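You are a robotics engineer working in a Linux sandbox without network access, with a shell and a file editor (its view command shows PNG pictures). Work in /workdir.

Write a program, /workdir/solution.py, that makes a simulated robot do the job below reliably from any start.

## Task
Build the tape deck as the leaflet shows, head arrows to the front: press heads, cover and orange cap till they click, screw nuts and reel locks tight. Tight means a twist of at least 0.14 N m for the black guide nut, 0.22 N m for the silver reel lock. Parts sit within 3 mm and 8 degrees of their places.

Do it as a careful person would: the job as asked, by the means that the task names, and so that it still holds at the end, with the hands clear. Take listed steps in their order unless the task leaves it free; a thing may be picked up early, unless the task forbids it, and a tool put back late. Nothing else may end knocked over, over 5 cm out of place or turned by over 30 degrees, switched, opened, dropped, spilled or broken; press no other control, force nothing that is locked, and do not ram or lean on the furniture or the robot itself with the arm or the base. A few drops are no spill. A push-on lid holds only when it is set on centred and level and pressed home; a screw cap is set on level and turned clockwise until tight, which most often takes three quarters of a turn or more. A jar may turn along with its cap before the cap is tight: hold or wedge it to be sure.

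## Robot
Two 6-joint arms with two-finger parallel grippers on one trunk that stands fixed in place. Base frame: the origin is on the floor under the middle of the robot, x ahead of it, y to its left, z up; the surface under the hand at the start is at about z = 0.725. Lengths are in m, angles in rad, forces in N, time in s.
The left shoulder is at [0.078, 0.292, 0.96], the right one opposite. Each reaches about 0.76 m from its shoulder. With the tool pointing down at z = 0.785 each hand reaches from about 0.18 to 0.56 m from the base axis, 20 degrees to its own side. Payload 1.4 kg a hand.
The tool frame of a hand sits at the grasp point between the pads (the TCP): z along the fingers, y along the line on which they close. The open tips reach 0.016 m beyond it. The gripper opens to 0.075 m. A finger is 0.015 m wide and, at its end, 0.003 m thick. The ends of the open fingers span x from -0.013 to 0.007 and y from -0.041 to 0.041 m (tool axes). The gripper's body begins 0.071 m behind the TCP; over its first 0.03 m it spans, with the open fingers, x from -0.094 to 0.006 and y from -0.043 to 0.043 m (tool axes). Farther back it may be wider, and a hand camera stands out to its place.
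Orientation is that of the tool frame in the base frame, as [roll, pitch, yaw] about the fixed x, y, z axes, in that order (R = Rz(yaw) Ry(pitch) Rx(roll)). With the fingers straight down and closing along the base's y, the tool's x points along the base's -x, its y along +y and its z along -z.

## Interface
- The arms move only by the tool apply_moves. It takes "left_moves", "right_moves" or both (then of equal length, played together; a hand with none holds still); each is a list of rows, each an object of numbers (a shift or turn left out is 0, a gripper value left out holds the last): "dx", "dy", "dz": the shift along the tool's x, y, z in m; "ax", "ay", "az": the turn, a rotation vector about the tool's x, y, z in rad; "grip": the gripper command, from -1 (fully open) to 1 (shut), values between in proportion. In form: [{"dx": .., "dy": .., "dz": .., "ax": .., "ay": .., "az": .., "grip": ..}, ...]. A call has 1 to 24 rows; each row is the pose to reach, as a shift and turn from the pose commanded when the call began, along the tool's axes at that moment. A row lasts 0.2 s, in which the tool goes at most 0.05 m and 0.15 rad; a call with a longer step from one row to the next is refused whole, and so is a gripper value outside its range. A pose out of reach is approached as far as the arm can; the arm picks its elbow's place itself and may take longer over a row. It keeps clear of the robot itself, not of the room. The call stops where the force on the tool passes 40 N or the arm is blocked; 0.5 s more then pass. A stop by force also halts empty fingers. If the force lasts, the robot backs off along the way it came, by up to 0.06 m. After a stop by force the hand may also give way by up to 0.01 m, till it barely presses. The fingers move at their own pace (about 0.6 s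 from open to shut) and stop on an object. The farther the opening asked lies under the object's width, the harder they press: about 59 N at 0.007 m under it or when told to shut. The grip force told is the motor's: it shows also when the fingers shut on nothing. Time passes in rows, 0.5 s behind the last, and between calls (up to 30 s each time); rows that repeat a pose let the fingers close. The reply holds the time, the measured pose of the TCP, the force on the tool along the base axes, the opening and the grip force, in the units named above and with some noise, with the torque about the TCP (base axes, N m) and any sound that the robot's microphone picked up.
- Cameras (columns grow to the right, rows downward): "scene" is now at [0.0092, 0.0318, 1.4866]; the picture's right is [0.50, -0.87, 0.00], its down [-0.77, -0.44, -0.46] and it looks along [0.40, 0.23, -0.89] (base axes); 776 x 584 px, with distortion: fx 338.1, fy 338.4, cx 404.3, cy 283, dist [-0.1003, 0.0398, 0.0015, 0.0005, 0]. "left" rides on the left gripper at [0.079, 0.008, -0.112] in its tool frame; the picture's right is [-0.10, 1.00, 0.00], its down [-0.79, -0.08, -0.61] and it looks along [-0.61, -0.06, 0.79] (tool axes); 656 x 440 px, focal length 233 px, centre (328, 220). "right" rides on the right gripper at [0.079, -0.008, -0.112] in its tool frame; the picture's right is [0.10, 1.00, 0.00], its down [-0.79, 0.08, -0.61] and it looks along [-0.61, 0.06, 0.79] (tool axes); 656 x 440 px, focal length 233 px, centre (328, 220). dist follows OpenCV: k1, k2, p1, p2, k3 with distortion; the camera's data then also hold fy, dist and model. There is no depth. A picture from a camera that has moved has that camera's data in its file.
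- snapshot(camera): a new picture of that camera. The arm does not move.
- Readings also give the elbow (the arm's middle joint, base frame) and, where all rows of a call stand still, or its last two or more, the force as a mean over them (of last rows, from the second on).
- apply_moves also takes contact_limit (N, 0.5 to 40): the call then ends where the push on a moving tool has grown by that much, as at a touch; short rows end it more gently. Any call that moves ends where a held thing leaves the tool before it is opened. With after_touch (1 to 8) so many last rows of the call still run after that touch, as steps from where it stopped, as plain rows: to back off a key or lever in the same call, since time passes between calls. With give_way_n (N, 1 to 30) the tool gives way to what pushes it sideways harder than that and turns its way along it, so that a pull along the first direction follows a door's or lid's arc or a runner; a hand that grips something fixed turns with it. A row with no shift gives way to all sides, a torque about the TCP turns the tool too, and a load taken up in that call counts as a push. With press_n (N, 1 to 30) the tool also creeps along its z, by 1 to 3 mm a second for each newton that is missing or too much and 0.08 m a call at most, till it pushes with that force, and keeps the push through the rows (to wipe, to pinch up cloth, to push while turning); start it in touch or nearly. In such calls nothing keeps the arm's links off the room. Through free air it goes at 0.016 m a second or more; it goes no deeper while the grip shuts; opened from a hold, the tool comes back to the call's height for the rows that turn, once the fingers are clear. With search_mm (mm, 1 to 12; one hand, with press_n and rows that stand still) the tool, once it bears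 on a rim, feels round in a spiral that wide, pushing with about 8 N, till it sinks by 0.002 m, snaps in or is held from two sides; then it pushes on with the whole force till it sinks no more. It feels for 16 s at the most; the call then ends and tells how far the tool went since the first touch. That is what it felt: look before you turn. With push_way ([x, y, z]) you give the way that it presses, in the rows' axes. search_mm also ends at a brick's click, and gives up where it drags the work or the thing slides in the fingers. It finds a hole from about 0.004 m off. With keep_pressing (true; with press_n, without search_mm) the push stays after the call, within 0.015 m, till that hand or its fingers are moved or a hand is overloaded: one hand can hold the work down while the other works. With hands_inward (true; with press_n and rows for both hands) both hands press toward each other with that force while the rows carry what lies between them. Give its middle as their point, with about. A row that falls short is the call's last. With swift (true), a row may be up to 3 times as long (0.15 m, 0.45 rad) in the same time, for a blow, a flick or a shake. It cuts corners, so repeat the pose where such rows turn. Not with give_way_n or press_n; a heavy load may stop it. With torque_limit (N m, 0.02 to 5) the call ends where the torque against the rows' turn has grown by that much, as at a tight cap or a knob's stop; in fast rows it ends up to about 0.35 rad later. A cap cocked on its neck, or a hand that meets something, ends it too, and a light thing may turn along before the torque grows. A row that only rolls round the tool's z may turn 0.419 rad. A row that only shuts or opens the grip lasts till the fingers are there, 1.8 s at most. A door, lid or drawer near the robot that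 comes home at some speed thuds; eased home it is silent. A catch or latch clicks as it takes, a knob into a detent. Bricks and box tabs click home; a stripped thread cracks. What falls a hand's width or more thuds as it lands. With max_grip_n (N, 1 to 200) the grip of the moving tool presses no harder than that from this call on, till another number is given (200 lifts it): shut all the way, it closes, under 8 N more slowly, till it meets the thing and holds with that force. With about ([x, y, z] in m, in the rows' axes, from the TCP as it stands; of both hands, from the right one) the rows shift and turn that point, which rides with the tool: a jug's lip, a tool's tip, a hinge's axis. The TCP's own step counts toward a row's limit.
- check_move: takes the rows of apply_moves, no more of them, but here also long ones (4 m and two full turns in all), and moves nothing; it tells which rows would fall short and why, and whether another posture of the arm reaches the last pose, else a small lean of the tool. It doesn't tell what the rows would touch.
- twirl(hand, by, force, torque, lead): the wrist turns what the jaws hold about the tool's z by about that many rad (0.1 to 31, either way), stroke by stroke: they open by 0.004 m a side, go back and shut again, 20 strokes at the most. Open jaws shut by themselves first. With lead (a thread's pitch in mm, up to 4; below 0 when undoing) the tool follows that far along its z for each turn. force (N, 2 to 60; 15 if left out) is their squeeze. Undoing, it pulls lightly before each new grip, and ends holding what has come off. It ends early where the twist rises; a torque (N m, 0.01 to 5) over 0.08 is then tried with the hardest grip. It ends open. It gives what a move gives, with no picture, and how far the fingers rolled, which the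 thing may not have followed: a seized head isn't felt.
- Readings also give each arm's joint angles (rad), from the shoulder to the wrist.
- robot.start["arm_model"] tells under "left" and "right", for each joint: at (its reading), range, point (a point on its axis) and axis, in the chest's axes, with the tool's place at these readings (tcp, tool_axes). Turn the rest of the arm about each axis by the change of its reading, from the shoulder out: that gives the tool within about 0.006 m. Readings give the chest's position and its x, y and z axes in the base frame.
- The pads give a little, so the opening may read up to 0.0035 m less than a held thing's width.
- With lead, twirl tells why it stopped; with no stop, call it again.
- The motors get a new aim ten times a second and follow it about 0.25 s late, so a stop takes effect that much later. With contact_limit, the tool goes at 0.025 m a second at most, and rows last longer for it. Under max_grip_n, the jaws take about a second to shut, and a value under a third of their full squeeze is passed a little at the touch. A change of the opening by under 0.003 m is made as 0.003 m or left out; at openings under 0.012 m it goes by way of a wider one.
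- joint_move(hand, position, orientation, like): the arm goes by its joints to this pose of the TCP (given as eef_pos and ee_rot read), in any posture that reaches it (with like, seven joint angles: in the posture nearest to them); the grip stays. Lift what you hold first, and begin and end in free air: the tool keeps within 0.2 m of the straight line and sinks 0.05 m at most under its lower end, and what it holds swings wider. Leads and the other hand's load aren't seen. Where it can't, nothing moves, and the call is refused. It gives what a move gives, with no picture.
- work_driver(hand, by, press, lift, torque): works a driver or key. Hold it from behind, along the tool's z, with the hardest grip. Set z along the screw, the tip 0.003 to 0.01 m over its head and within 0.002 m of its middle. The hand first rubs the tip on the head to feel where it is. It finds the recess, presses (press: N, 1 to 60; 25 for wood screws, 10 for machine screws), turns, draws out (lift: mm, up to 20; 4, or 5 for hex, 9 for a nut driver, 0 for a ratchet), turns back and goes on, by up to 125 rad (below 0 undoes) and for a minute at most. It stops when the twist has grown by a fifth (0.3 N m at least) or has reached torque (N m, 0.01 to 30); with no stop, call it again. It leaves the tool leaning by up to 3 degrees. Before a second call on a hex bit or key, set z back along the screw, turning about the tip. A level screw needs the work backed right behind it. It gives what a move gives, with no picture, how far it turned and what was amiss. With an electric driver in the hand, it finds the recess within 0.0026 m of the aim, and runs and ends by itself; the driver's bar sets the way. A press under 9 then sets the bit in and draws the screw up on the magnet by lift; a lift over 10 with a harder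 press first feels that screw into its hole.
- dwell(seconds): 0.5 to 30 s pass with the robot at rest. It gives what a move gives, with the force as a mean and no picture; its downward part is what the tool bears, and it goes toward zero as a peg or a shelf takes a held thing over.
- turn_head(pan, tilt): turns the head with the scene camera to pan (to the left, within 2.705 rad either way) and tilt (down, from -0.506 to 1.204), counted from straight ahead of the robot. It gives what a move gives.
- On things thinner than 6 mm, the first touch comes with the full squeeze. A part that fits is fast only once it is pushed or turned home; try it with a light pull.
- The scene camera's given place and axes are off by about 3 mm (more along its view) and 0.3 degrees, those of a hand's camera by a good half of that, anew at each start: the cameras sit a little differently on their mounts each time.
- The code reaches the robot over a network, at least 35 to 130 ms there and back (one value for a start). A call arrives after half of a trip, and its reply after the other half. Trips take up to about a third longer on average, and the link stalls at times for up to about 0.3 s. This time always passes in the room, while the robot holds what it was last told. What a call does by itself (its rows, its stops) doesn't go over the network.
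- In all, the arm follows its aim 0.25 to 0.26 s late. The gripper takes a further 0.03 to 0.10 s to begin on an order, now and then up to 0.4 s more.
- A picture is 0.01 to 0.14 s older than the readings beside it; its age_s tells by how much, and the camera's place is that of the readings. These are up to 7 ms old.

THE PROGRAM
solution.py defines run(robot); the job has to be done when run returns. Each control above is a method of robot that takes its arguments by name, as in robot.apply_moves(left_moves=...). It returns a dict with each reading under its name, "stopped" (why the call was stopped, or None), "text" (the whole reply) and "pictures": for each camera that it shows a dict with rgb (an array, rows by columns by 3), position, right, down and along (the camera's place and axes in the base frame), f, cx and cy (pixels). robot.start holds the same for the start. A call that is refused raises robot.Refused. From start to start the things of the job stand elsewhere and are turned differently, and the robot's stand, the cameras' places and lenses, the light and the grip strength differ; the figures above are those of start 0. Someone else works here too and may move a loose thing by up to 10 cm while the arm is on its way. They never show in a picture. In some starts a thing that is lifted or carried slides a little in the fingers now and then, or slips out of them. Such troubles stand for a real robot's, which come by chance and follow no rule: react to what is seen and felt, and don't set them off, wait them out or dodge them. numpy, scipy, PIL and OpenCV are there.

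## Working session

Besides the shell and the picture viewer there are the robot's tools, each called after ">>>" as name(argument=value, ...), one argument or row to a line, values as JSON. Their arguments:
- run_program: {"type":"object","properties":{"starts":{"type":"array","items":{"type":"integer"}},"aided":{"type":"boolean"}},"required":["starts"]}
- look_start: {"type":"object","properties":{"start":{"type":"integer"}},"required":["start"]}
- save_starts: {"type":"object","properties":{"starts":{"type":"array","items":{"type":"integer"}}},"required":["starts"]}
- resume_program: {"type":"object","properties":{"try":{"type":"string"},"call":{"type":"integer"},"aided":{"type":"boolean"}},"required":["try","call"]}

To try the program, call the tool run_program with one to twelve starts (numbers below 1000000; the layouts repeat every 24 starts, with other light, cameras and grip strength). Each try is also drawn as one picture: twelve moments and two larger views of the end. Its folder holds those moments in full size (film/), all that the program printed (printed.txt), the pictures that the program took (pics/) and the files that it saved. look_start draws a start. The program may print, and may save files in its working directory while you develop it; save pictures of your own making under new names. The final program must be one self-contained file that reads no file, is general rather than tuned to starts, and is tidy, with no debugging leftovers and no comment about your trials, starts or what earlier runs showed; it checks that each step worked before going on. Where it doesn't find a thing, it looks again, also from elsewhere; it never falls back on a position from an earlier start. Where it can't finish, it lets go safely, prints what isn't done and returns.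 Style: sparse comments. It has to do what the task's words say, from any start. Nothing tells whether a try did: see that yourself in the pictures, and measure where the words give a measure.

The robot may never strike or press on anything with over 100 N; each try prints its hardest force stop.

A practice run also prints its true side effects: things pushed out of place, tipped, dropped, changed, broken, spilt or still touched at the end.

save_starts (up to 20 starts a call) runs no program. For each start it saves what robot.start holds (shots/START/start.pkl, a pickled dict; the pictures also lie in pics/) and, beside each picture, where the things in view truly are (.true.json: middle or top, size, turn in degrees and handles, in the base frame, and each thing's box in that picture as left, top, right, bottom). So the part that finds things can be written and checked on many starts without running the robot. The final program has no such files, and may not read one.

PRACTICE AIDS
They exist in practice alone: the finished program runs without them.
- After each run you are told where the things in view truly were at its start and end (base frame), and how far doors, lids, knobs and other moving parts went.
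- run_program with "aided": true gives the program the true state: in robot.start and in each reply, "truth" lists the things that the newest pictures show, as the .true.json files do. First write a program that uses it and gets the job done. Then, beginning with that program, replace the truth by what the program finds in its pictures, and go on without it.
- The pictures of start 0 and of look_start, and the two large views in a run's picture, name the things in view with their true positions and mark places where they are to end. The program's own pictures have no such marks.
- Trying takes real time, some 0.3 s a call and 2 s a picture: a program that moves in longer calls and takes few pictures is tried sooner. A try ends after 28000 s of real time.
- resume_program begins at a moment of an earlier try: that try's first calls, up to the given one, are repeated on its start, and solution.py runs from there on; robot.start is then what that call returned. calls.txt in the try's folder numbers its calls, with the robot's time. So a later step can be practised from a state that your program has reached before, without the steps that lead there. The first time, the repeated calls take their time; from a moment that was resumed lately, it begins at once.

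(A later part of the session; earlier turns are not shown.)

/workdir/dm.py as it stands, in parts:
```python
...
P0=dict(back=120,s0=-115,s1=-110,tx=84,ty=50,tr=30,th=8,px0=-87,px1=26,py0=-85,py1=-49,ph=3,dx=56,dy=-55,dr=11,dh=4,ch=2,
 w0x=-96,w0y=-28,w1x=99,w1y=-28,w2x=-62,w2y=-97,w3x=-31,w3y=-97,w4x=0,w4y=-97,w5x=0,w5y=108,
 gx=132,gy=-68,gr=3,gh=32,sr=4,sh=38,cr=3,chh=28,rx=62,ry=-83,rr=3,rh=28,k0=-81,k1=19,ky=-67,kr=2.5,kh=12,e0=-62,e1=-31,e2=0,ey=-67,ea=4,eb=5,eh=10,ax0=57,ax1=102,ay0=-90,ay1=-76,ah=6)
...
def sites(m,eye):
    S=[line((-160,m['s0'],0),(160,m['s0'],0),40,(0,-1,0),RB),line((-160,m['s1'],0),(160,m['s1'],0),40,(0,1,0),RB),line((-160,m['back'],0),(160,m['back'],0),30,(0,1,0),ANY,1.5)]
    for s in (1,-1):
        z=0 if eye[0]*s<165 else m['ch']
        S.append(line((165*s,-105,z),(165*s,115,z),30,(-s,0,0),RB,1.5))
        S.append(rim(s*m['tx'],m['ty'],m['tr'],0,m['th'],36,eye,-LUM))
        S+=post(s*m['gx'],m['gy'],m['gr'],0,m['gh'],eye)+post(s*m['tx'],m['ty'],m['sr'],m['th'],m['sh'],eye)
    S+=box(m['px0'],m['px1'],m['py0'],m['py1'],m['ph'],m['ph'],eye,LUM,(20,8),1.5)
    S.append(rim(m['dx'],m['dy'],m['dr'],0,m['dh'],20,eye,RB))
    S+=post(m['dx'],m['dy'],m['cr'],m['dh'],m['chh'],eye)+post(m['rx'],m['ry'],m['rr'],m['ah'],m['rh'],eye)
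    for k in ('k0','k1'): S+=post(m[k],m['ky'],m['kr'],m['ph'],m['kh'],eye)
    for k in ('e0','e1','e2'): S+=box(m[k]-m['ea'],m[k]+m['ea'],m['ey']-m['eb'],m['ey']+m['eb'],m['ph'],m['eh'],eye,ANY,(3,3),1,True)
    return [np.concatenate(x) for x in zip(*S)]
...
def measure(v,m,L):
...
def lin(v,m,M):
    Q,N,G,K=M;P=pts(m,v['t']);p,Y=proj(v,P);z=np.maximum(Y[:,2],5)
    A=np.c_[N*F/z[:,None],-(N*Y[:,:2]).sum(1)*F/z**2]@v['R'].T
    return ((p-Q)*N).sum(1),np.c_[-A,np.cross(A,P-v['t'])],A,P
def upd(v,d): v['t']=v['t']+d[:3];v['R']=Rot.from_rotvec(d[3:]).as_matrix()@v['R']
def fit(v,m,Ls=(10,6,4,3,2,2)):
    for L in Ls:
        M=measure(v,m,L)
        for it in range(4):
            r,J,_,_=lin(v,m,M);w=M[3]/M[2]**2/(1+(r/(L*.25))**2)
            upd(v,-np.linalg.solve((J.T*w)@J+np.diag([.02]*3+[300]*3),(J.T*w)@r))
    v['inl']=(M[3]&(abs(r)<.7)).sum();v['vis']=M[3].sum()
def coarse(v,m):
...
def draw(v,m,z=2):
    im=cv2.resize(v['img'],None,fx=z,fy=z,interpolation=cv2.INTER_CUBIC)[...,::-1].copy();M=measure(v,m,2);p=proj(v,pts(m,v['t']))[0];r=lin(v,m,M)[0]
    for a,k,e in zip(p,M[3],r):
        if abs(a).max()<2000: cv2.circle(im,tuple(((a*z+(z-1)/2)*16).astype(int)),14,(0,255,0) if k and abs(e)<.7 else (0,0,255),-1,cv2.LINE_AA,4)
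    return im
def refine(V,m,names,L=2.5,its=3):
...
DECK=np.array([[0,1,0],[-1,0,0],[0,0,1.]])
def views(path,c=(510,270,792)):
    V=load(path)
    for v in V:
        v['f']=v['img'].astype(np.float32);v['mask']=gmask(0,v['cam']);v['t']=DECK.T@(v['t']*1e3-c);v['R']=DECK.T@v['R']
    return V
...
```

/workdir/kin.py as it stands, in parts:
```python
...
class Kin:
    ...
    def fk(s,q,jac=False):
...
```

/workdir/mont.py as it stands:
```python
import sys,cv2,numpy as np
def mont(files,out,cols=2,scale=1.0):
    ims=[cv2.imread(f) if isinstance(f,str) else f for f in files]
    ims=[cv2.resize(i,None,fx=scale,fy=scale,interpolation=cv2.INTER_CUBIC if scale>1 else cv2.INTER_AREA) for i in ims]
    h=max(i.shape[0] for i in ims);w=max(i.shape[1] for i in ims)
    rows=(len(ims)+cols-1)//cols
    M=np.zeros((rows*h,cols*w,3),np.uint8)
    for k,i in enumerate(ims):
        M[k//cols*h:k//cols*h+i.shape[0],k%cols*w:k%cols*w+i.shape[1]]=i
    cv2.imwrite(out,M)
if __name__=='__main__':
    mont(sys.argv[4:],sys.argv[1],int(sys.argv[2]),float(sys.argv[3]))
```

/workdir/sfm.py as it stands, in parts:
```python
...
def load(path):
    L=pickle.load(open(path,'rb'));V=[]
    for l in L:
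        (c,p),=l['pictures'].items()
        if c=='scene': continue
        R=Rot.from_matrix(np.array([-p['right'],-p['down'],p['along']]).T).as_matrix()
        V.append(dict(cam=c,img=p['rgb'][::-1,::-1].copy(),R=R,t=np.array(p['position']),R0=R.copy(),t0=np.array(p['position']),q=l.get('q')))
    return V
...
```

View /workdir/v/a.png

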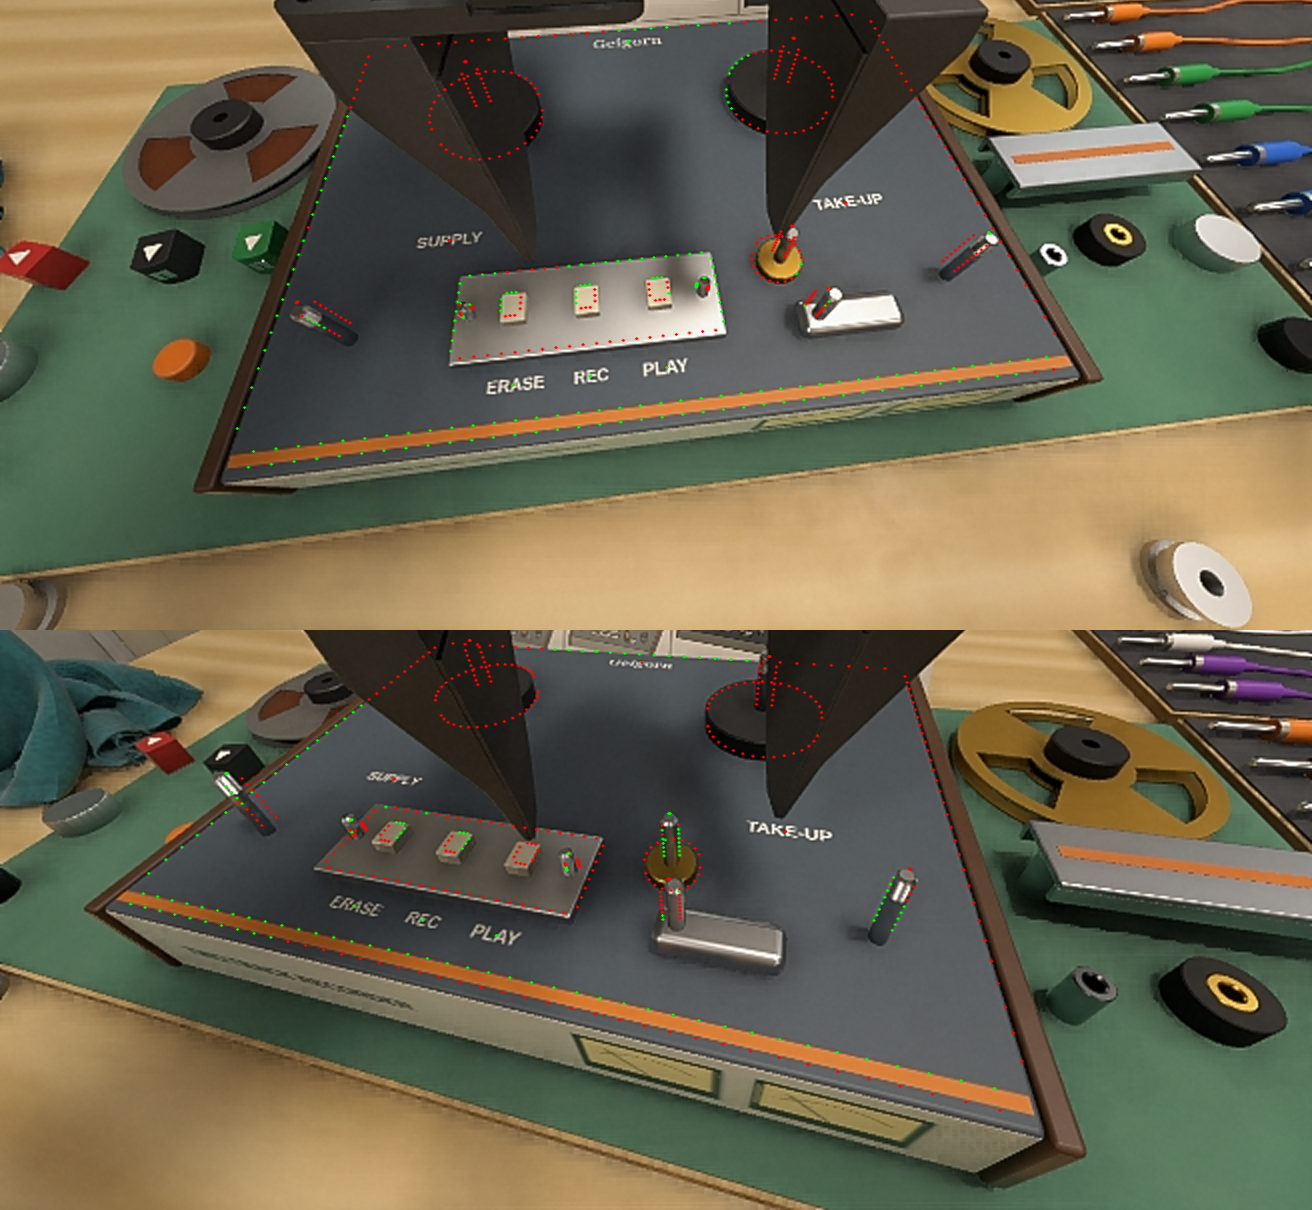

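```bash
cd /workdir; cat > dm2.py <<'E'
from dm import *
m=dict(P0);V=pickle.load(open('V7.pkl','rb'))
W=views('runs/006_start12/log.pkl')[:34]+views('runs/005_start7/log.pkl')[7:26]
for v in W: coarse(v,m);fit(v,m)
V=[v for v in V[4:]+W[4:] if v['inl']>100]
names=[k for k in m if k not in('back','ax0','ax1','ay0','ay1','ah','ch')]
for L in (5,4,3,2.5,2):
    refine(V,m,names,L,2)
    print(L,len(V),np.mean([v['inl']/v['vis'] for v in V]))
print({k:round(float(x),2) for k,x in m.items()})
print([round(v['inl']/v['vis'],2).item() for v in V])
pickle.dump((m,V),open('model.pkl','wb'))
cv2.imwrite('v/a.png',np.vstack([draw(V[0],m,3)[550:1150,250:1750],draw(V[25],m,3)[450:1150,250:1750]]))
E
time python3 dm2.py
```

```text
5 54 0.790751676183158
4 54 0.8349657050259344
3 54 0.8623564981846655
2.5 54 0.875020730524904
2 54 0.8898938448367821
{'back': 120.0, 's0': -113.91, 's1': -109.65, 'tx': 83.14, 'ty': 46.51, 'tr': 29.81, 'th': 11.03, 'px0': -85.7, 'px1': 25.87, 'py0': -87.41, 'py1': -49.77, 'ph': 5.34, 'dx': 56.16, 'dy': -56.51, 'dr': 9.27, 'dh': 6.2, 'ch': 2.0, 'w0x': -96.34, 'w0y': -27.28, 'w1x': 99.76, 'w1y': -27.47, 'w2x': -60.07, 'w2y': -96.57, 'w3x': -30.75, 'w3y': -96.47, 'w4x': -0.65, 'w4y': -96.44, 'w5x': 1.44, 'w5y': 105.49, 'gx': 130.17, 'gy': -70.63, 'gr': 2.9, 'gh': 34.51, 'sr': 3.73, 'sh': 38.3, 'cr': 2.87, 'chh': 29.21, 'rx': 64.22, 'ry': -84.57, 'rr': 2.92, 'rh': 29.42, 'k0': -79.12, 'k1': 19.15, 'ky': -68.58, 'kr': 2.45, 'kh': 14.42, 'e0': -60.02, 'e1': -29.97, 'e2': 0.13, 'ey': -68.6, 'ea': 4.85, 'eb': 5.93, 'eh': 11.47, 'ax0': 57.0, 'ax1': 102.0, 'ay0': -90.0, 'ay1': -76.0, 'ah': 6.0}
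[0.89, 0.88, 0.93, 0.92, 0.86, 0.84, 0.88, 0.9, 0.89, 0.86, 0.94, 0.92, 0.93, 0.91, 0.9, 0.89, 0.9, 0.96, 0.93, 0.93, 0.93, 0.9, 0.89, 0.89, 0.47, 0.63, 0.94, 0.91, 0.88, 0.92, 0.94, 0.88, 0.85, 0.93, 0.93, 0.89, 0.91, 0.95, 0.94, 0.94, 0.89, 0.84, 0.89, 0.9, 0.91, 0.87, 0.94, 0.85, 0.9, 0.89, 0.91, 0.9, 0.89, 0.9]
real	1m18.112s
user	2m8.497s
sys	0m0.981s
```

View /workdir/v/a.png

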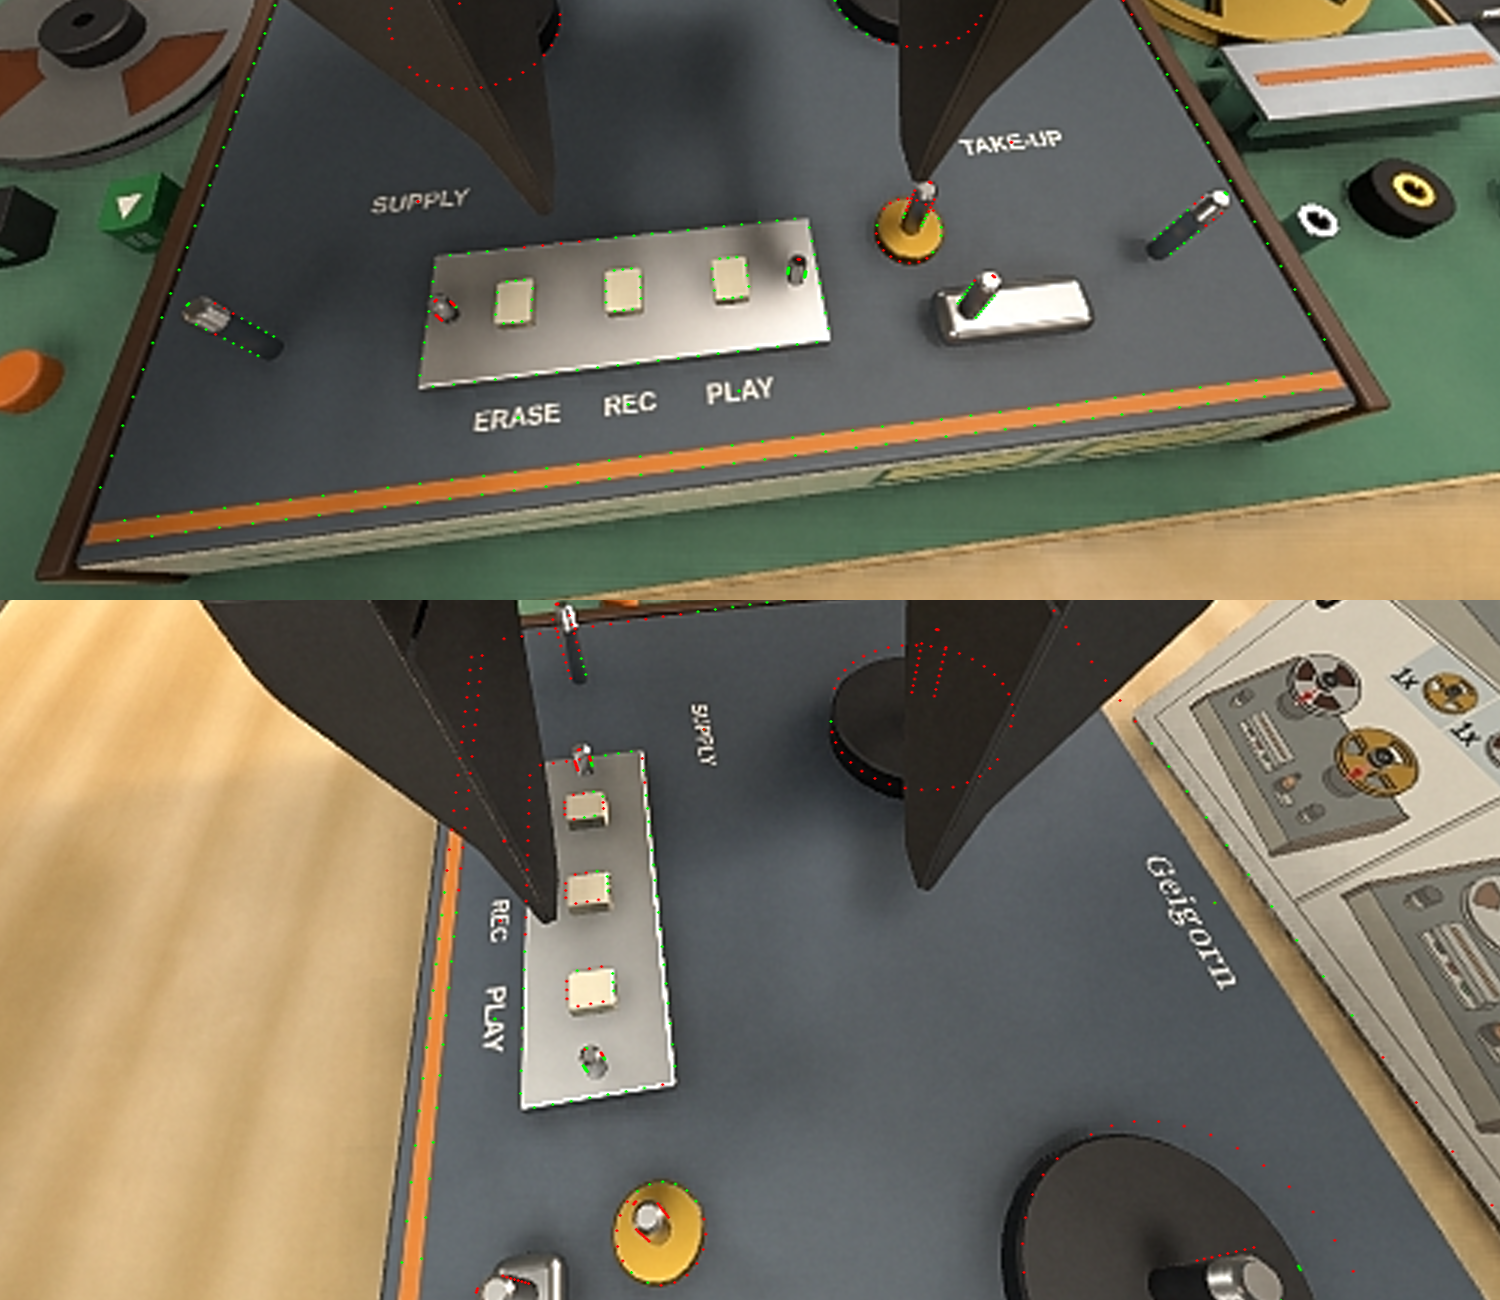

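```bash
cd /workdir; sed -i "s/m\['tr'\],0,m\['th'\]/m['tr'],m.get('tb',0),m['th']/; s/m\['dr'\],0,m\['dh'\]/m['dr'],m.get('db',0),m['dh']/; s/line((165\*s,-105,z),(165\*s,115,z)/line((m.get('W',165)*s,-105,z),(m.get('W',165)*s,115,z)/" dm.py; cat > dm3.py <<'E'
from dm import *
m,V=pickle.load(open('model.pkl','rb'))
V=[v for v in V if v['inl']/v['vis']>.8]
for k in m:
    if k in('back','s0','s1','ty','py0','py1','dy','gy','ry','ky','ey') or (k[0]=='w' and k[-1]=='y'): m[k]+=.6
for v in V: v['t']=v['t']+[0,.6,0]
m.update(tb=1,db=1,W=165,gx=130,ey=-68,e0=-60,e2=0,tx=83)
names=[k for k in m if k not in('ey','gx','tx','e0','e2','ax0','ax1','ay0','ay1','ah')]
for L in (2.5,2,2):
    refine(V,m,names,L,2)
    print(L,len(V),np.mean([v['inl']/v['vis'] for v in V]))
print({k:round(float(x),2) for k,x in m.items()})
pickle.dump((m,V),open('model2.pkl','wb'))
E
time OMP_NUM_THREADS=1 python3 dm3.py
cat > calib_data.py <<'E'
from dm import *
import sys
m,_=pickle.load(open('model2.pkl','rb'))
out={}
for s in (7,12,0):
    V=views(f'runs/006_start{s}/log.pkl');o=[]
    for i,v in enumerate(V):
        R0,t0=v['R'].copy(),v['t'].copy();best=None
        coarse(v,m);R1=v['R'].copy()
        for k in range(7):
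            v['R'],v['t']=(R1 if k<4 else R0).copy(),t0.copy()
            if k not in(0,4): upd(v,np.random.randn(6)*[4,4,4,.02,.02,.02])
            fit(v,m,(12,8,6,4,3,2,2))
            if best is None or v['inl']>best[0]: best=(v['inl'],v['vis'],v['R'].copy(),v['t'].copy())
        v['R'],v['t']=best[2:]
        M=measure(v,m,2);r,J,_,_=lin(v,m,M);w=M[3]/M[2]**2/(1+(r/.5)**2)
        o.append(dict(cam=v['cam'],q=v['q'],R=v['R'],t=v['t'],R0=R0,t0=t0,H=(J.T*w)@J,inl=best[0],vis=best[1]))
    out[s]=o
pickle.dump(out,open('cal.pkl','wb'))
for i,v in enumerate(out[7]):
    print(i,v['inl'],v['vis'],(DECK@(v['t']-v['t0'])).round(1),np.degrees(DECK@Rot.from_matrix(v['R']@v['R0'].T).as_rotvec()).round(2))
E
time OMP_NUM_THREADS=1 python3 calib_data.py
```

```text
2.5 52 0.9093538043536914
2 52 0.9239171415003438
2 52 0.9241303487425744
{'back': 120.43, 's0': -113.23, 's1': -108.98, 'tx': 83.0, 'ty': 46.95, 'tr': 29.81, 'th': 11.02, 'px0': -85.61, 'px1': 25.76, 'py0': -86.78, 'py1': -49.18, 'ph': 5.34, 'dx': 56.04, 'dy': -55.98, 'dr': 9.69, 'dh': 5.51, 'ch': -2.04, 'w0x': -96.25, 'w0y': -26.71, 'w1x': 99.58, 'w1y': -26.9, 'w2x': -60.03, 'w2y': -95.9, 'w3x': -30.74, 'w3y': -95.81, 'w4x': -0.68, 'w4y': -95.77, 'w5x': 1.43, 'w5y': 105.84, 'gx': 130.0, 'gy': -69.99, 'gr': 2.9, 'gh': 34.4, 'sr': 3.78, 'sh': 37.91, 'cr': 2.88, 'chh': 29.24, 'rx': 64.05, 'ry': -83.96, 'rr': 2.88, 'rh': 31.29, 'k0': -79.04, 'k1': 19.08, 'ky': -67.97, 'kr': 2.44, 'kh': 14.4, 'e0': -60.0, 'e1': -29.99, 'e2': 0.0, 'ey': -68.0, 'ea': 4.84, 'eb': 5.92, 'eh': 11.48, 'ax0': 57.0, 'ax1': 102.0, 'ay0': -90.0, 'ay1': -76.0, 'ah': 6.0, 'tb': 0.16, 'db': 4.81, 'W': 164.7}
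0 320 341 [ 7.6 -0.3  7.9] [ 0.84  3.35 -0.65]
1 340 358 [ 7.9 -0.7  7.7] [ 0.84  3.2  -0.64]
2 332 350 [ 7.9 -0.7  7.5] [ 0.85  3.21 -0.63]
3 319 337 [ 7.8 -0.7  7.3] [ 0.83  3.29 -0.65]
4 326 352 [ 7.8 -1.8  7.7] [ 0.85  3.18 -0.85]
5 304 335 [ 7.8 -1.5  7.5] [ 0.82  3.32 -0.83]
6 400 423 [ 7.7 -3.2  7.8] [-0.11  3.17 -0.83]
7 409 449 [8.  0.8 6.5] [ 1.58  2.98 -0.77]
8 299 355 [9.6 1.7 6.9] [ 1.97  2.86 -0.64]
9 316 368 [ 8.6 -2.1  7.7] [ 0.94  3.33 -0.9 ]
10 354 394 [ 7.4 -4.9  7.6] [-0.7   3.21 -0.88]
11 169 185 [ 6.6 -3.5  5. ] [-0.83  3.18 -0.8 ]
12 259 278 [ 6.4 -3.2  0.1] [ 0.33  3.42 -0.76]
13 158 171 [ 6.  -1.3  0. ] [ 1.16  3.18 -0.83]
14 296 337 [6.6 2.4 5.9] [ 1.66  3.38 -0.6 ]
15 139 151 [ 4.9 -0.   4.1] [ 1.67  3.57 -0.7 ]
16 132 145 [ 6.1 -0.9  3.6] [ 1.71  3.34 -0.92]
17 354 377 [ 6.2 -4.1  3.4] [ 0.36  3.48 -0.69]
18 137 147 [ 5.1 -2.2  4.9] [ 0.27  3.81 -0.56]
19 114 127 [ 3.2 -2.5  3.4] [ 0.15  3.7  -0.71]
20 266 288 [ 5.5 -0.3  5.3] [ 1.09  3.72 -0.46]
21 380 403 [5.  0.3 3.5] [ 1.14  3.62 -0.46]
22 271 293 [ 9.8 -0.3  3.1] [ 1.05  3.44 -0.69]
23 226 244 [10.7 -4.3  1. ] [-0.18  3.46 -0.86]
24 44 44 [ 9.1 -3.6 -0.9] [-1.82  2.77 -0.89]
25 115 119 [10.2 -7.1  7.7] [-0.73  3.58 -0.63]
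26 147 154 [ 7.9 -3.3  8.3] [-0.38  3.3  -0.59]
27 124 138 [ 6.1 -6.4  8.6] [1.48 3.02 0.27]
28 141 163 [8.4 1.6 5.1] [ 1.85  2.63 -0.56]
29 77 78 [-4.8  6.7  8.5] [ 1.33  0.54 -1.7 ]
30 175 180 [ 6.2  0.6 -1.1] [ 2.64  2.32 -0.88]
31 314 340 [ 8.  -0.5  7.5] [ 1.39  3.27 -0.78]
32 336 368 [6.  1.3 4.6] [ 1.52  3.5  -0.58]
33 308 316 [ 6.1 -3.2  5.9] [ 0.55  3.44 -0.76]
34 298 356 [12.9 -8.8  4.8] [-4.7   0.45  1.98]
35 64 109 [ 10.8 -44.    1.9] [ 7.41 -7.25  2.28]
36 67 134 [  9.4 -21.1  60. ] [-2.97  7.75 -1.3 ]
37 64 82 [  5.5 -18.2   7.1] [-5.36  2.01  2.85]
38 58 77 [  5.8 -18.2  -5.5] [-3.19  0.68  2.85]
39 183 197 [17.5 -1.4 17.1] [-0.59 -2.29  2.62]
40 42 42 [ 20.8 -25.8  12.4] [-1.98  2.88  5.05]
41 42 43 [11.7 -1.2  7.3] [-4.41  1.2   2.73]
42 171 196 [ 8.3 -4.   5.2] [-4.16  1.53  2.5 ]
43 108 173 [12.1  4.3  4.7] [-8.07  6.41  3.82]
44 44 47 [ 20.8 -12.6  -4.1] [-0.85  1.81  3.78]
real	0m40.447s
user	0m39.628s
sys	0m0.617s

real	1m56.722s
user	1m55.606s
sys	0m1.147s
```

```bash
cd /workdir; cat > kfit.py <<'E'
import numpy as np,pickle
from kin import *
from dm import DECK
cal=pickle.load(open('cal.pkl','rb'))
np.set_printoptions(suppress=True,linewidth=170,precision=2)
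def feats(k,v):
    q=np.array(v['q'])[J];p,R,Jm,P=k.fk(q,True);A=Jm[3:].T;P=P*1e3
    t=DECK@v['t0']+[510,270,792];Rc=DECK@v['R0']
    Jq=np.vstack([np.cross(A,t-P).T,A.T])
    ms=[((P[1]+P[2])/2,1.47,1),((P[2]+P[3])/2,.98,2),((P[3]+P[4])/2,.47,3),(P[5],.4,4),(P[5]+R[:,2]*35+R[:,0]*10,.9,5)]
    tau=np.array([sum(np.cross((c-P[j])*1e-3,[0,0,-9.81*m])@A[j] for c,m,l in ms if l>=j) for j in range(6)])
    Jc=np.block([[Rc,np.zeros((3,3))],[np.zeros((3,3)),Rc]])
    Jd=-np.block([[np.eye(3),np.cross([0,0,1],t-[510,270,792])[:,None]],[np.zeros((3,3)),np.array([[0],[0],[1.]])]])
    y=np.r_[DECK@(v['t']-v['t0']),DECK@Rot.from_matrix(v['R']@v['R0'].T).as_rotvec()]
    B=np.block([[DECK,np.zeros((3,3))],[np.zeros((3,3)),DECK]])
    Cn=B@np.linalg.inv(v['H'])@B.T*1.0+Jq@np.diag([.001,.0005,.0005,.001,.001,.001])**2@Jq.T+np.diag([.2]*3+[.0005]*3)**2
    return Jq,tau,Jc,Jd,y,Cn
for s,V in cal.items():
    k=Kin(pickle.load(open(f'shots/{s}/start.pkl','rb')),'left')
    Fs=[feats(k,v) for v in V if v['cam']=='left' and v['inl']>110 and v['inl']/v['vis']>.8]
    for name,sc in [('offsets',0),('offsets+sag',1)]:
        sig=np.r_[[.03]*6,np.array([0,.005,.005,.02,.02,.02])*sc+1e-9,[2]*3,[.003]*3,[.5,.5,1,.002]]
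        H=np.diag(sig**-2.);g=np.zeros(len(sig));X=[]
        for Jq,tau,Jc,Jd,y,Cn in Fs:
            A=np.c_[Jq,Jq*tau,Jc,Jd];W=np.linalg.inv(Cn);H+=A.T@W@A;g+=A.T@W@y;X.append((A,y,W))
        x=np.linalg.solve(H,g);r=np.array([y-A@x for A,y,W in X]);r[:,3:]*=57.3
        print(s,name,len(X),'rms',r.std(0),'chi',np.mean([(y-A@x)@W@(y-A@x) for A,y,W in X]))
        print('   off deg',np.degrees(x[:6]),'sag deg/Nm',np.degrees(x[6:12]),'cam',x[12:15],np.degrees(x[15:18]),'deck',x[18:21],np.degrees(x[21]).round(2))
    if s==7: print(np.array([f[1] for f in Fs])[::4]);print(r[::2])
E
python3 kfit.py
```

```text
7 offsets 32 rms [0.77 1.65 0.99 0.17 0.22 0.22] chi 14.188404863191845
   off deg [ 0.26  0.94 -1.2   3.65  0.49 -0.72] sag deg/Nm [ 0. -0.  0.  0. -0.  0.] cam [ 0.05 -1.68 -1.28] [-0.06 -0.01  0.01] deck [-11.19   1.17   0.1 ] -0.18
7 offsets+sag 32 rms [0.84 1.75 1.   0.17 0.21 0.22] chi 14.077590315330639
   off deg [ 0.25  1.91 -1.82  3.42  0.47 -0.73] sag deg/Nm [ 0.   -0.06  0.09  0.29  0.21  0.03] cam [ 0.05 -0.47 -0.26] [ 0.   -0.03  0.02] deck [-10.44   1.14  -3.15] -0.18
[[ 0.   10.95  5.41 -0.01  0.01 -0.  ]
 [ 0.   10.85  5.46  0.02  0.01 -0.  ]
 [ 0.   10.23  5.55 -0.01 -0.03 -0.  ]
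 [ 0.   10.93  5.44  0.08  0.09  0.  ]
 [ 0.   13.22  6.13  0.54  0.1   0.  ]
 [ 0.   10.69  6.23  0.63 -0.02  0.  ]
 [ 0.    8.08  5.08  0.05 -0.08 -0.  ]
 [ 0.   11.97  5.57  0.07  0.08 -0.  ]]
[[-0.32  0.46  0.37  0.1   0.04  0.15]
 [ 0.09  0.11  0.05  0.12 -0.12  0.16]
 [ 0.03 -1.07  0.24  0.09 -0.15 -0.06]
 [-0.13 -1.7   0.3  -0.06 -0.23 -0.03]
 [ 0.13  2.32 -0.86  0.21 -0.1   0.16]
 [-0.03 -3.09  0.24 -0.14 -0.25 -0.08]
 [ 0.55 -0.87  0.13 -0.04 -0.02  0.04]
 [ 0.83  2.07  0.09  0.12  0.21  0.1 ]
 [ 1.09 -0.73 -0.18  0.35  0.27 -0.32]
 [ 0.82 -0.36  0.22 -0.04  0.27  0.03]
 [ 0.23  0.38  0.03  0.13  0.11  0.12]
 [ 0.83  1.89 -0.05  0.03  0.22  0.1 ]
 [ 0.13 -4.83  2.94  0.33  0.23  0.17]
 [-3.36 -5.81 -2.12  0.55 -0.59  1.06]
 [-0.31  0.   -3.02  0.48 -0.32 -0.09]
 [ 0.1   1.31 -0.44  0.06  0.05  0.09]]
12 offsets 32 rms [0.45 2.16 0.63 0.34 0.18 0.33] chi 9.827793565731398
   off deg [-0.22 -0.15  0.14 -0.44 -0.92 -3.05] sag deg/Nm [0. 0. 0. 0. 0. 0.] cam [-0.18 -2.   -0.26] [ 0.08 -0.17  0.17] deck [-0.99 -0.12 -1.51] 0.07
12 offsets+sag 32 rms [0.44 2.05 0.68 0.33 0.13 0.33] chi 7.978962301549118
   off deg [-0.23 -1.3   0.32 -0.33 -0.93 -3.05] sag deg/Nm [ 0.    0.06  0.02  0.27  0.5  -0.02] cam [-0.11 -0.75  1.63] [ 0.   -0.18  0.18] deck [-2.01 -0.06 -1.36] 0.08
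0 offsets 30 rms [0.55 2.27 1.58 0.35 0.28 0.35] chi 13.409308703191401
   off deg [ 1.43  0.32 -0.84  2.1   3.45 -1.98] sag deg/Nm [ 0. -0.  0.  0. -0.  0.] cam [-1.32 -2.5  -0.26] [ 0.18 -0.11  0.09] deck [-6.59  1.85  0.05] -0.58
0 offsets+sag 30 rms [0.57 2.24 1.57 0.35 0.24 0.35] chi 13.045583202950532
   off deg [ 1.42  0.68 -1.19  2.01  3.43 -1.99] sag deg/Nm [ 0.   -0.02  0.05  0.26 -0.07  0.08] cam [-1.28 -1.45  0.78] [ 0.2  -0.12  0.1 ] deck [-6.31  1.84 -1.85] -0.58
```

```bash
cd /workdir; cat > solution.py <<'E'
import numpy as np, time, pickle
from scipy.spatial.transform import Rotation as Rot
D=np.diag([-1.,1,-1])
def ori(pitch,yaw=0): return Rot.from_euler('z',yaw,degrees=True).as_matrix()@Rot.from_euler('y',-pitch,degrees=True).as_matrix()@D
def run(robot):
    log=[];S=dict(robot.start);out=open('out.txt','w')
    def P(*a): print(*a,file=out,flush=True)
    def pose(h): return np.array(S[h+'_eef_pos']),Rot.from_euler('xyz',S[h+'_ee_rot']).as_matrix()
    cmd={h:pose(h) for h in ('left','right')}
    def rows(h,L,grip=None,**kw):
        p,R=cmd[h];o=[]
        for a,A in L:
            d=R.T@(a-p);w=Rot.from_matrix(R.T@A).as_rotvec()
            o.append(dict(zip(['dx','dy','dz','ax','ay','az'],map(float,np.r_[d,w]))))
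            if grip is not None: o[-1]['grip']=grip
        r=robot.apply_moves(**{h+'_moves':o},**kw);S.update(r);cmd[h]=L[-1]
        ex={k:v for k,v in r.items() if k not in robot.start and 'joints allow' not in k}
        if ex or r['stopped']: P('!!',r['stopped'],ex)
        return r
    def go(h,a,A,hold=1,**kw):
        a=np.array(a,float);p,R=cmd[h];w=Rot.from_matrix(R.T@A).as_rotvec()
        n=int(max(np.linalg.norm(a-p)/0.04,np.linalg.norm(w)/0.14))+1
        L=[(p+(a-p)*k/n,R@Rot.from_rotvec(w*k/n).as_matrix()) for k in range(1,n+1)]+[(a,A)]*hold
        while L: r=rows(h,L[:24],**kw);L=L[24:]
        return r
    def jm(h,a,A):
        S.update(robot.joint_move(hand=h,position=list(map(float,a)),orientation=Rot.from_matrix(A).as_euler('xyz').tolist()));cmd[h]=(np.array(a,float),A);S.update(robot.dwell(seconds=0.5))
    def err(h):
        p,R=pose(h);return np.r_[(p-cmd[h][0])*1e3,np.degrees(Rot.from_matrix(R@cmd[h][1].T).as_rotvec())].round(1)
    def snap(h):
        r=robot.snapshot(camera=h);r['S']={k:v for k,v in S.items() if k!='pictures'};log.append(r)
    h='left'
    jm(h,[0.30,0.33,0.86],ori(0,180-110))
    for g in (-1,-0.3,0.3,1):
        go(h,*cmd[h],grip=g,hold=3);P(g,S['left_finger_gap'],S['left_gripper_force']);snap(h)
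    go(h,*cmd[h],grip=-0.3,hold=3)
    jm('right',[0.30,-0.10,1.0],ori(60,70));jm('right',[0.33,-0.06,0.95],ori(80,75))
    for ya in (0,-60,-90,60):
        jm(h,[0.38,0.13,0.91],ori(0,ya));snap('right')
    jm(h,[0.30,0.30,0.85],ori(0));go(h,*cmd[h],grip=1,hold=3)
    jm(h,[0.30,0.30,0.76],ori(0))
    def st(t): P(t,round(pose(h)[0][2]*1e3,1),err(h),S[h+'_contact_force'],S[h+'_ft_torque'],S[h+'_joint angles'],S['clock'])
    for z in [750,745,742,739,736,733,730,725,720,715,710,700,690,700,710,720,730,740,750,760]:
        go(h,[0.30,0.30,z*1e-3],ori(0),hold=2);st(z)
        if z in(745,730,700): snap(h)
    go(h,[0.30,0.30,0.72],ori(0),hold=0,contact_limit=4);st('cl');cmd[h]=pose(h)
    go(h,*cmd[h]);st('hold')
    go(h,cmd[h][0]+[0,0,.02],cmd[h][1]);st('up')
    jm(h,[0.30,0.30,0.748],ori(0));st('jm')
    for n in (3,10,25):
        go(h,*cmd[h],hold=10,press_n=n);st(f'press{n}');snap(h)
        go(h,*cmd[h]);st('hold')
    go(h,cmd[h][0]+[0,0,.04],cmd[h][1]);st('up')
    pickle.dump(log,open('log.pkl','wb'))
E
```

```text
(no output)
```

>>> run_program(
  starts=[7],
)

```text
start 7: the program ran to its end; ended at 76 s after 72 calls; force stops 1, the hardest at 40 N; side effects: none; picture: runs/007_start7/film.png
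truly, at the start (base frame, m): bare tape deck middle [0.51, 0.27, 0.784], turned -90.0 degrees; brass spacer middle [0.322, 0.658, 0.73], turned 99.0 degrees; guide roller middle [0.356, 0.542, 0.733], turned -62.0 degrees; brass spacer middle [0.305, -0.128, 0.73], turned -46.0 degrees; guide roller middle [0.317, 0.062, 0.733], turned 118.0 degrees; capstan sleeve middle [0.453, 0.058, 0.748], turned -90.0 degrees; rubber pinch roller middle [0.464, 0.007, 0.744], turned -87.0 degrees; full silver reel middle [0.605, 0.538, 0.748], turned -90.0 degrees; empty gold reel middle [0.605, 0.002, 0.748], turned -90.0 degrees; black guide nut middle [0.398, 0.591, 0.743], turned -90.0 degrees; silver reel lock middle [0.456, 0.602, 0.744], turned 125.0 degrees; black guide nut middle [0.398, -0.051, 0.743], turned -90.0 degrees; silver reel lock middle [0.455, -0.052, 0.744], turned -90.0 degrees; black erase head middle [0.51, 0.537, 0.747], turned -78.0 degrees; red record head middle [0.513, 0.605, 0.747], turned 164.0 degrees; green playback head middle [0.51, 0.485, 0.747], turned -82.0 degrees
truly, at the end (base frame, m): bare tape deck middle [0.51, 0.27, 0.784], turned -90.0 degrees; guide roller middle [0.356, 0.542, 0.733], turned -62.0 degrees; brass spacer middle [0.305, -0.128, 0.73], turned -46.0 degrees; guide roller middle [0.317, 0.062, 0.733], turned 118.0 degrees; capstan sleeve middle [0.453, 0.058, 0.748], turned -90.0 degrees; rubber pinch roller middle [0.464, 0.007, 0.744], turned -87.0 degrees; full silver reel middle [0.605, 0.538, 0.748], turned -90.0 degrees; empty gold reel middle [0.605, 0.002, 0.748], turned -90.0 degrees; black guide nut middle [0.398, -0.051, 0.743], turned -90.0 degrees; silver reel lock middle [0.455, -0.052, 0.744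], turned -90.0 degrees; black erase head middle [0.51, 0.537, 0.747], turned -78.0 degrees; red record head middle [0.513, 0.605, 0.747], turned 163.0 degrees; head cover middle [0.511, 0.002, 0.751], turned -90.0 degrees; orange roller cap middle [0.453, 0.51, 0.743], turned -90.0 degrees; tape deck parts board middle [0.52, 0.27, 0.731], turned -90.0 degrees; red synth plug middle [0.438, -0.126, 0.744], turned 0.0 degrees
```

```bash
cd /workdir; R=$(ls -d runs/* | tail -1); cat $R/out.txt; python3 - $R <<'E'
import cv2,pickle,sys
from mont import mont
L=pickle.load(open(sys.argv[1]+'/log.pkl','rb'))
im=lambda i:list(L[i]['pictures'].values())[0]['rgb'][::-1,::-1,::-1].copy()
g=lambda a:(255*(a/255.)**.7).astype('uint8')
mont([g(im(i)) for i in range(8)],'v/b.png',2,1.15)
E
```

```text
!! None {'left_mean force': [0.04, 0.52, 0.83], 'right_mean force': [0.06, 0.04, 0.24]}
-1 0.075 0.0
!! None {'left_mean force': [0.1, 0.25, 1.16], 'right_mean force': [0.07, -0.03, 0.09]}
-0.3 0.0489 0.1
!! None {'left_mean force': [-0.52, 0.03, 0.63], 'right_mean force': [0.09, -0.06, 0.08]}
0.3 0.0261 0.1
!! None {'left_mean force': [2.2, 0.79, 0.11], 'right_mean force': [0.0, 0.08, 0.08]}
1 0.0 45.2
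!! None {'left_mean force': [-0.62, 0.22, -0.03], 'right_mean force': [0.03, -0.18, 0.04]}
!! None {'left_mean force': [1.58, -0.69, -0.09], 'right_mean force': [-0.45, 0.13, 1.57]}
!! None {'left_mean force': [-0.03, -0.67, 1.8], 'right_mean force': [-0.48, -0.06, 1.69]}
750 752.1 [ 0.6  0.1  2.1  0.2 -0.1  0.1] [-0.3, -0.8, 0.6] [0.02, 0.07, 0.04] [0.002, 0.457, 0.0, 2.299, 0.384, 1.574, 0.003] 33.8
!! None {'left_mean force': [-1.12, -0.31, 1.74], 'right_mean force': [-0.43, -0.27, 1.64]}
745 746.7 [ 1.3 -0.1  1.7  0.2 -0.1  0.1] [0.3, -0.9, 0.6] [0.02, 0.05, -0.01] [0.002, 0.476, 0.0, 2.3, 0.363, 1.574, 0.002] 35.0
!! None {'left_mean force': [0.27, -0.71, 2.02], 'right_mean force': [-0.76, -0.1, 1.01]}
742 743.4 [ 1.3  0.3  1.4  0.2 -0.1  0.1] [-0.9, -0.3, 1.2] [0.02, 0.01, 0.0] [0.0, 0.489, 0.0, 2.3, 0.349, 1.574, 0.002] 36.5
!! None {'left_mean force': [-0.33, -0.04, 2.69], 'right_mean force': [-0.59, 0.08, 1.36]}
739 740.1 [ 1.2 -0.1  1.1  0.2 -0.1 -0. ] [0.2, -0.3, 1.6] [-0.02, -0.02, -0.01] [0.002, 0.501, 0.0, 2.302, 0.337, 1.574, 0.002] 37.8
!! None {'left_mean force': [-0.35, -0.94, 4.68], 'right_mean force': [-0.35, -0.2, 1.55]}
736 739.8 [ 1.4  0.3  3.8  0.2 -0.1  0.1] [-0.1, 0.0, 4.1] [0.07, 0.01, 0.0] [0.0, 0.501, 0.0, 2.302, 0.335, 1.574, 0.002] 39.0
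!! None {'left_mean force': [-2.71, -0.83, 6.9], 'right_mean force': [-0.51, 0.06, 1.64]}
733 739.4 [ 1.6  0.2  6.4  0.2 -0.2 -0. ] [-2.5, -0.9, 6.4] [0.02, -0.06, -0.01] [0.002, 0.503, 0.0, 2.302, 0.335, 1.574, 0.002] 40.2
!! None {'left_mean force': [-3.02, -0.19, 10.26], 'right_mean force': [-0.83, 0.2, 1.33]}
730 739.1 [ 1.7  0.   9.1  0.2 -0.1 -0. ] [-2.0, -0.1, 8.9] [0.03, -0.04, -0.01] [0.002, 0.506, 0.0, 2.3, 0.335, 1.574, 0.002] 41.5
!! None {'left_mean force': [-3.66, -0.74, 15.45], 'right_mean force': [-0.58, -0.27, 0.93]}
725 738.4 [ 1.5  0.3 13.4  0.2 -0.1 -0. ] [-3.5, 0.1, 14.1] [0.02, -0.05, 0.0] [0.0, 0.508, 0.0, 2.3, 0.333, 1.574, 0.002] 42.8
!! None {'left_mean force': [-6.63, 0.0, 20.18], 'right_mean force': [-0.41, 0.2, 1.51]}
720 737.9 [ 1.5  0.3 17.9  0.2 -0.  -0. ] [-5.9, -0.2, 19.8] [-0.04, -1.22, -0.03] [0.0, 0.511, 0.0, 2.299, 0.333, 1.574, 0.002] 44.0
!! None {'left_mean force': [-8.41, -0.98, 26.21], 'right_mean force': [-0.73, -0.21, 1.4]}
715 737.5 [ 1.6  0.2 22.5  0.1  0.1  0. ] [-9.0, -0.3, 25.5] [-0.13, -1.83, 0.03] [0.0, 0.513, 0.0, 2.299, 0.332, 1.573, 0.002] 45.2
!! None {'left_mean force': [-11.12, -0.29, 30.54], 'right_mean force': [-0.59, -0.04, 1.07]}
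710 736.8 [ 1.4  0.  26.8  0.1  0.1  0. ] [-11.4, -0.6, 30.7] [-0.23, -2.58, 0.03] [0.0, 0.517, 0.0, 2.297, 0.33, 1.573, 0.0] 46.5
!! stopped in row 3 (left hand): the force on the tool passed its limit at 40 N (the readings are from after the stop); the commanded pose is now the measured one {'left_mean force': [-11.99, -0.9, 38.89], 'right_mean force': [-0.69, 0.02, 0.93], 'stops so far': '1, the hardest at 40 N', 'stopped in row 3 (left hand)': 'the force on the tool passed its limit at 40 N (the readings are from after the stop); the commanded pose is now the measured one'}
700 740.3 [-0.3  1.4 40.3  0.1  0.9 -0. ] [-0.6, -0.4, 5.0] [-0.01, -0.4, 0.03] [-0.003, 0.508, 0.0, 2.292, 0.358, 1.573, -0.003] 47.5
!! None {'left_mean force': [-5.67, 0.66, 17.28], 'right_mean force': [0.29, -0.02, 0.11], 'stops so far': '1, the hardest at 40 N'}
690 739.1 [-0.1  0.4 49.1  0.1  0.7 -0.1] [-5.9, 0.3, 16.5] [-0.25, -1.5, 0.02] [0.0, 0.511, 0.0, 2.293, 0.349, 1.573, -0.003] 48.9
!! None {'left_mean force': [-0.99, 0.04, 6.79], 'right_mean force': [-0.05, 0.34, 0.34], 'stops so far': '1, the hardest at 40 N'}
700 740.3 [-0.1  1.1 40.3  0.1  0.7 -0.1] [-0.5, 0.1, 7.7] [-0.07, -0.7, -0.01] [-0.003, 0.508, 0.0, 2.293, 0.353, 1.573, -0.003] 50.1
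!! None {'left_mean force': [2.47, -0.07, -2.46], 'right_mean force': [0.2, 0.09, 0.06], 'stops so far': '1, the hardest at 40 N'}
710 742.2 [-0.9  1.1 32.2  0.1  0.9 -0.1] [1.8, -0.4, -1.5] [0.0, 0.03, 0.05] [-0.003, 0.501, 0.0, 2.292, 0.365, 1.573, -0.005] 51.5
!! None {'left_mean force': [1.89, -0.5, -2.79], 'right_mean force': [0.28, 0.02, 0.17], 'stops so far': '1, the hardest at 40 N'}
720 751.6 [-1.2  0.6 31.6  0.1  0.8 -0.2] [-0.3, 0.1, -3.3] [-0.02, -0.05, -0.06] [-0.002, 0.464, 0.0, 2.292, 0.398, 1.573, -0.005] 52.7
!! None {'left_mean force': [-0.57, -0.02, -2.32], 'right_mean force': [-0.16, -0.06, 0.15], 'stops so far': '1, the hardest at 40 N'}
730 761.9 [-2.4  1.3 31.9  0.1  1.1 -0.1] [0.9, -0.2, -0.4] [0.0, 0.0, -0.01] [-0.003, 0.431, 0.0, 2.286, 0.443, 1.573, -0.005] 53.9
!! None {'left_mean force': [-0.2, -0.3, -2.65], 'right_mean force': [-0.11, 0.47, 0.31], 'stops so far': '1, the hardest at 40 N'}
740 771.7 [-2.2  1.4 31.7  0.1  1.1 -0.1] [-0.8, 0.2, 0.0] [0.01, -0.03, -0.03] [-0.003, 0.4, 0.0, 2.276, 0.483, 1.573, -0.005] 55.2
!! None {'left_mean force': [-0.32, 0.08, -2.37], 'right_mean force': [-0.27, 0.43, 0.33], 'stops so far': '1, the hardest at 40 N'}
750 782.7 [-1.2  0.8 32.7  0.1  0.9 -0.2] [-0.1, 0.8, -0.2] [-0.02, 0.02, -0.06] [-0.002, 0.367, 0.0, 2.265, 0.527, 1.573, -0.005] 56.5
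!! None {'left_mean force': [-0.26, -0.14, -2.09], 'right_mean force': [0.28, 0.29, 0.35], 'stops so far': '1, the hardest at 40 N'}
760 791.7 [-0.7  1.  31.7  0.1  0.9 -0.2] [0.5, 0.2, -1.4] [0.01, 0.0, 0.01] [-0.002, 0.34, 0.0, 2.251, 0.565, 1.573, -0.005] 57.7
!! stopped in row 1 (left hand): the force on the tool changed by as much as was asked; the commanded pose now lies on the row's line, as far along as the tool got {'stops so far': '1, the hardest at 40 N', 'stopped in row 1 (left hand)': "the force on the tool changed by as much as was asked; the commanded pose now lies on the row's line, as far along as the tool got"}
cl 791.6 [ 0.2  1.  71.6  0.1  0.8 -0.2] [-1.2, -0.5, -0.4] [-0.01, 0.01, -0.03] [-0.002, 0.34, 0.0, 2.251, 0.564, 1.573, -0.005] 58.7
!! None {'left_mean force': [-2.97, 0.01, 0.46], 'right_mean force': [-0.22, 0.21, 0.37], 'stops so far': '1, the hardest at 40 N'}
hold 791.7 [ 0.4  0.1  0.1 -0.  -0.1  0. ] [-1.8, -0.1, 0.7] [0.03, -0.01, 0.0] [-0.002, 0.34, 0.0, 2.25, 0.564, 1.573, -0.005] 59.7
!! None {'stops so far': '1, the hardest at 40 N'}
up 809.0 [-1.1 -0.1 -2.6  0.   0.3  0. ] [-0.2, 0.0, -2.1] [-0.01, -0.04, -0.02] [-0.002, 0.293, 0.0, 2.227, 0.642, 1.573, -0.005] 60.7
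jm 749.5 [ 1.4  0.7  1.5  0.  -0.3  0. ] [-1.2, 0.6, 1.4] [0.03, -0.01, 0.01] [-0.002, 0.464, 0.0, 2.3, 0.37, 1.571, -0.002] 62.8
!! None {'left_mean force': [-0.86, 0.23, 4.49], 'right_mean force': [0.03, -0.05, 0.01], 'stops so far': '1, the hardest at 40 N'}
press3 739.8 [ 1.4  0.4 -8.2  0.  -0.3 -0.1] [-1.3, 0.3, 5.0] [-0.05, -0.01, 0.01] [0.0, 0.501, 0.0, 2.304, 0.332, 1.571, -0.002] 65.6
!! None {'left_mean force': [-0.67, 0.46, 5.33], 'right_mean force': [-0.09, 0.07, 0.04], 'stops so far': '1, the hardest at 40 N'}
hold 739.8 [ 1.4  0.4 -8.2  0.  -0.3 -0.1] [-1.4, 1.2, 5.3] [-0.03, -0.04, -0.03] [0.0, 0.501, 0.0, 2.304, 0.332, 1.571, -0.002] 66.7
!! None {'left_mean force': [-2.81, 0.55, 12.69], 'right_mean force': [0.01, 0.28, 0.07], 'stops so far': '1, the hardest at 40 N'}
press10 739.1 [ 1.4  0.2 -8.9  0.  -0.2 -0.1] [-2.8, 0.4, 12.9] [0.0, -0.05, -0.04] [0.0, 0.504, 0.0, 2.302, 0.332, 1.571, -0.002] 69.6
!! None {'left_mean force': [-2.75, 0.48, 12.8], 'right_mean force': [-0.05, 0.01, -0.29], 'stops so far': '1, the hardest at 40 N'}
hold 739.1 [ 1.4  0.2 -8.9  0.  -0.2 -0.1] [-2.5, 0.4, 12.3] [-0.02, -0.09, 0.07] [0.0, 0.504, 0.0, 2.302, 0.332, 1.571, -0.002] 70.7
!! None {'left_mean force': [-6.88, 0.29, 25.1], 'right_mean force': [-0.06, 0.02, -0.06], 'stops so far': '1, the hardest at 40 N'}
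press25 737.3 [  1.7   0.2 -10.7   0.1   0.1  -0.1] [-7.4, 1.8, 26.9] [-0.12, -1.51, -0.01] [0.0, 0.513, 0.0, 2.299, 0.33, 1.573, -0.002] 73.5
!! None {'left_mean force': [-8.0, 0.34, 27.0], 'right_mean force': [0.09, 0.13, 0.08], 'stops so far': '1, the hardest at 40 N'}
hold 737.3 [  1.7   0.2 -10.7   0.1   0.1  -0.1] [-8.1, 0.0, 28.7] [-0.13, -1.61, 0.0] [0.0, 0.513, 0.0, 2.299, 0.33, 1.573, -0.002] 74.7
!! None {'stops so far': '1, the hardest at 40 N'}
up 752.3 [ -0.1   0.2 -35.7   0.    0.3  -0.1] [2.2, -0.8, -1.3] [0.05, -0.01, -0.01] [0.0, 0.459, 0.0, 2.295, 0.391, 1.571, -0.002] 75.9
```

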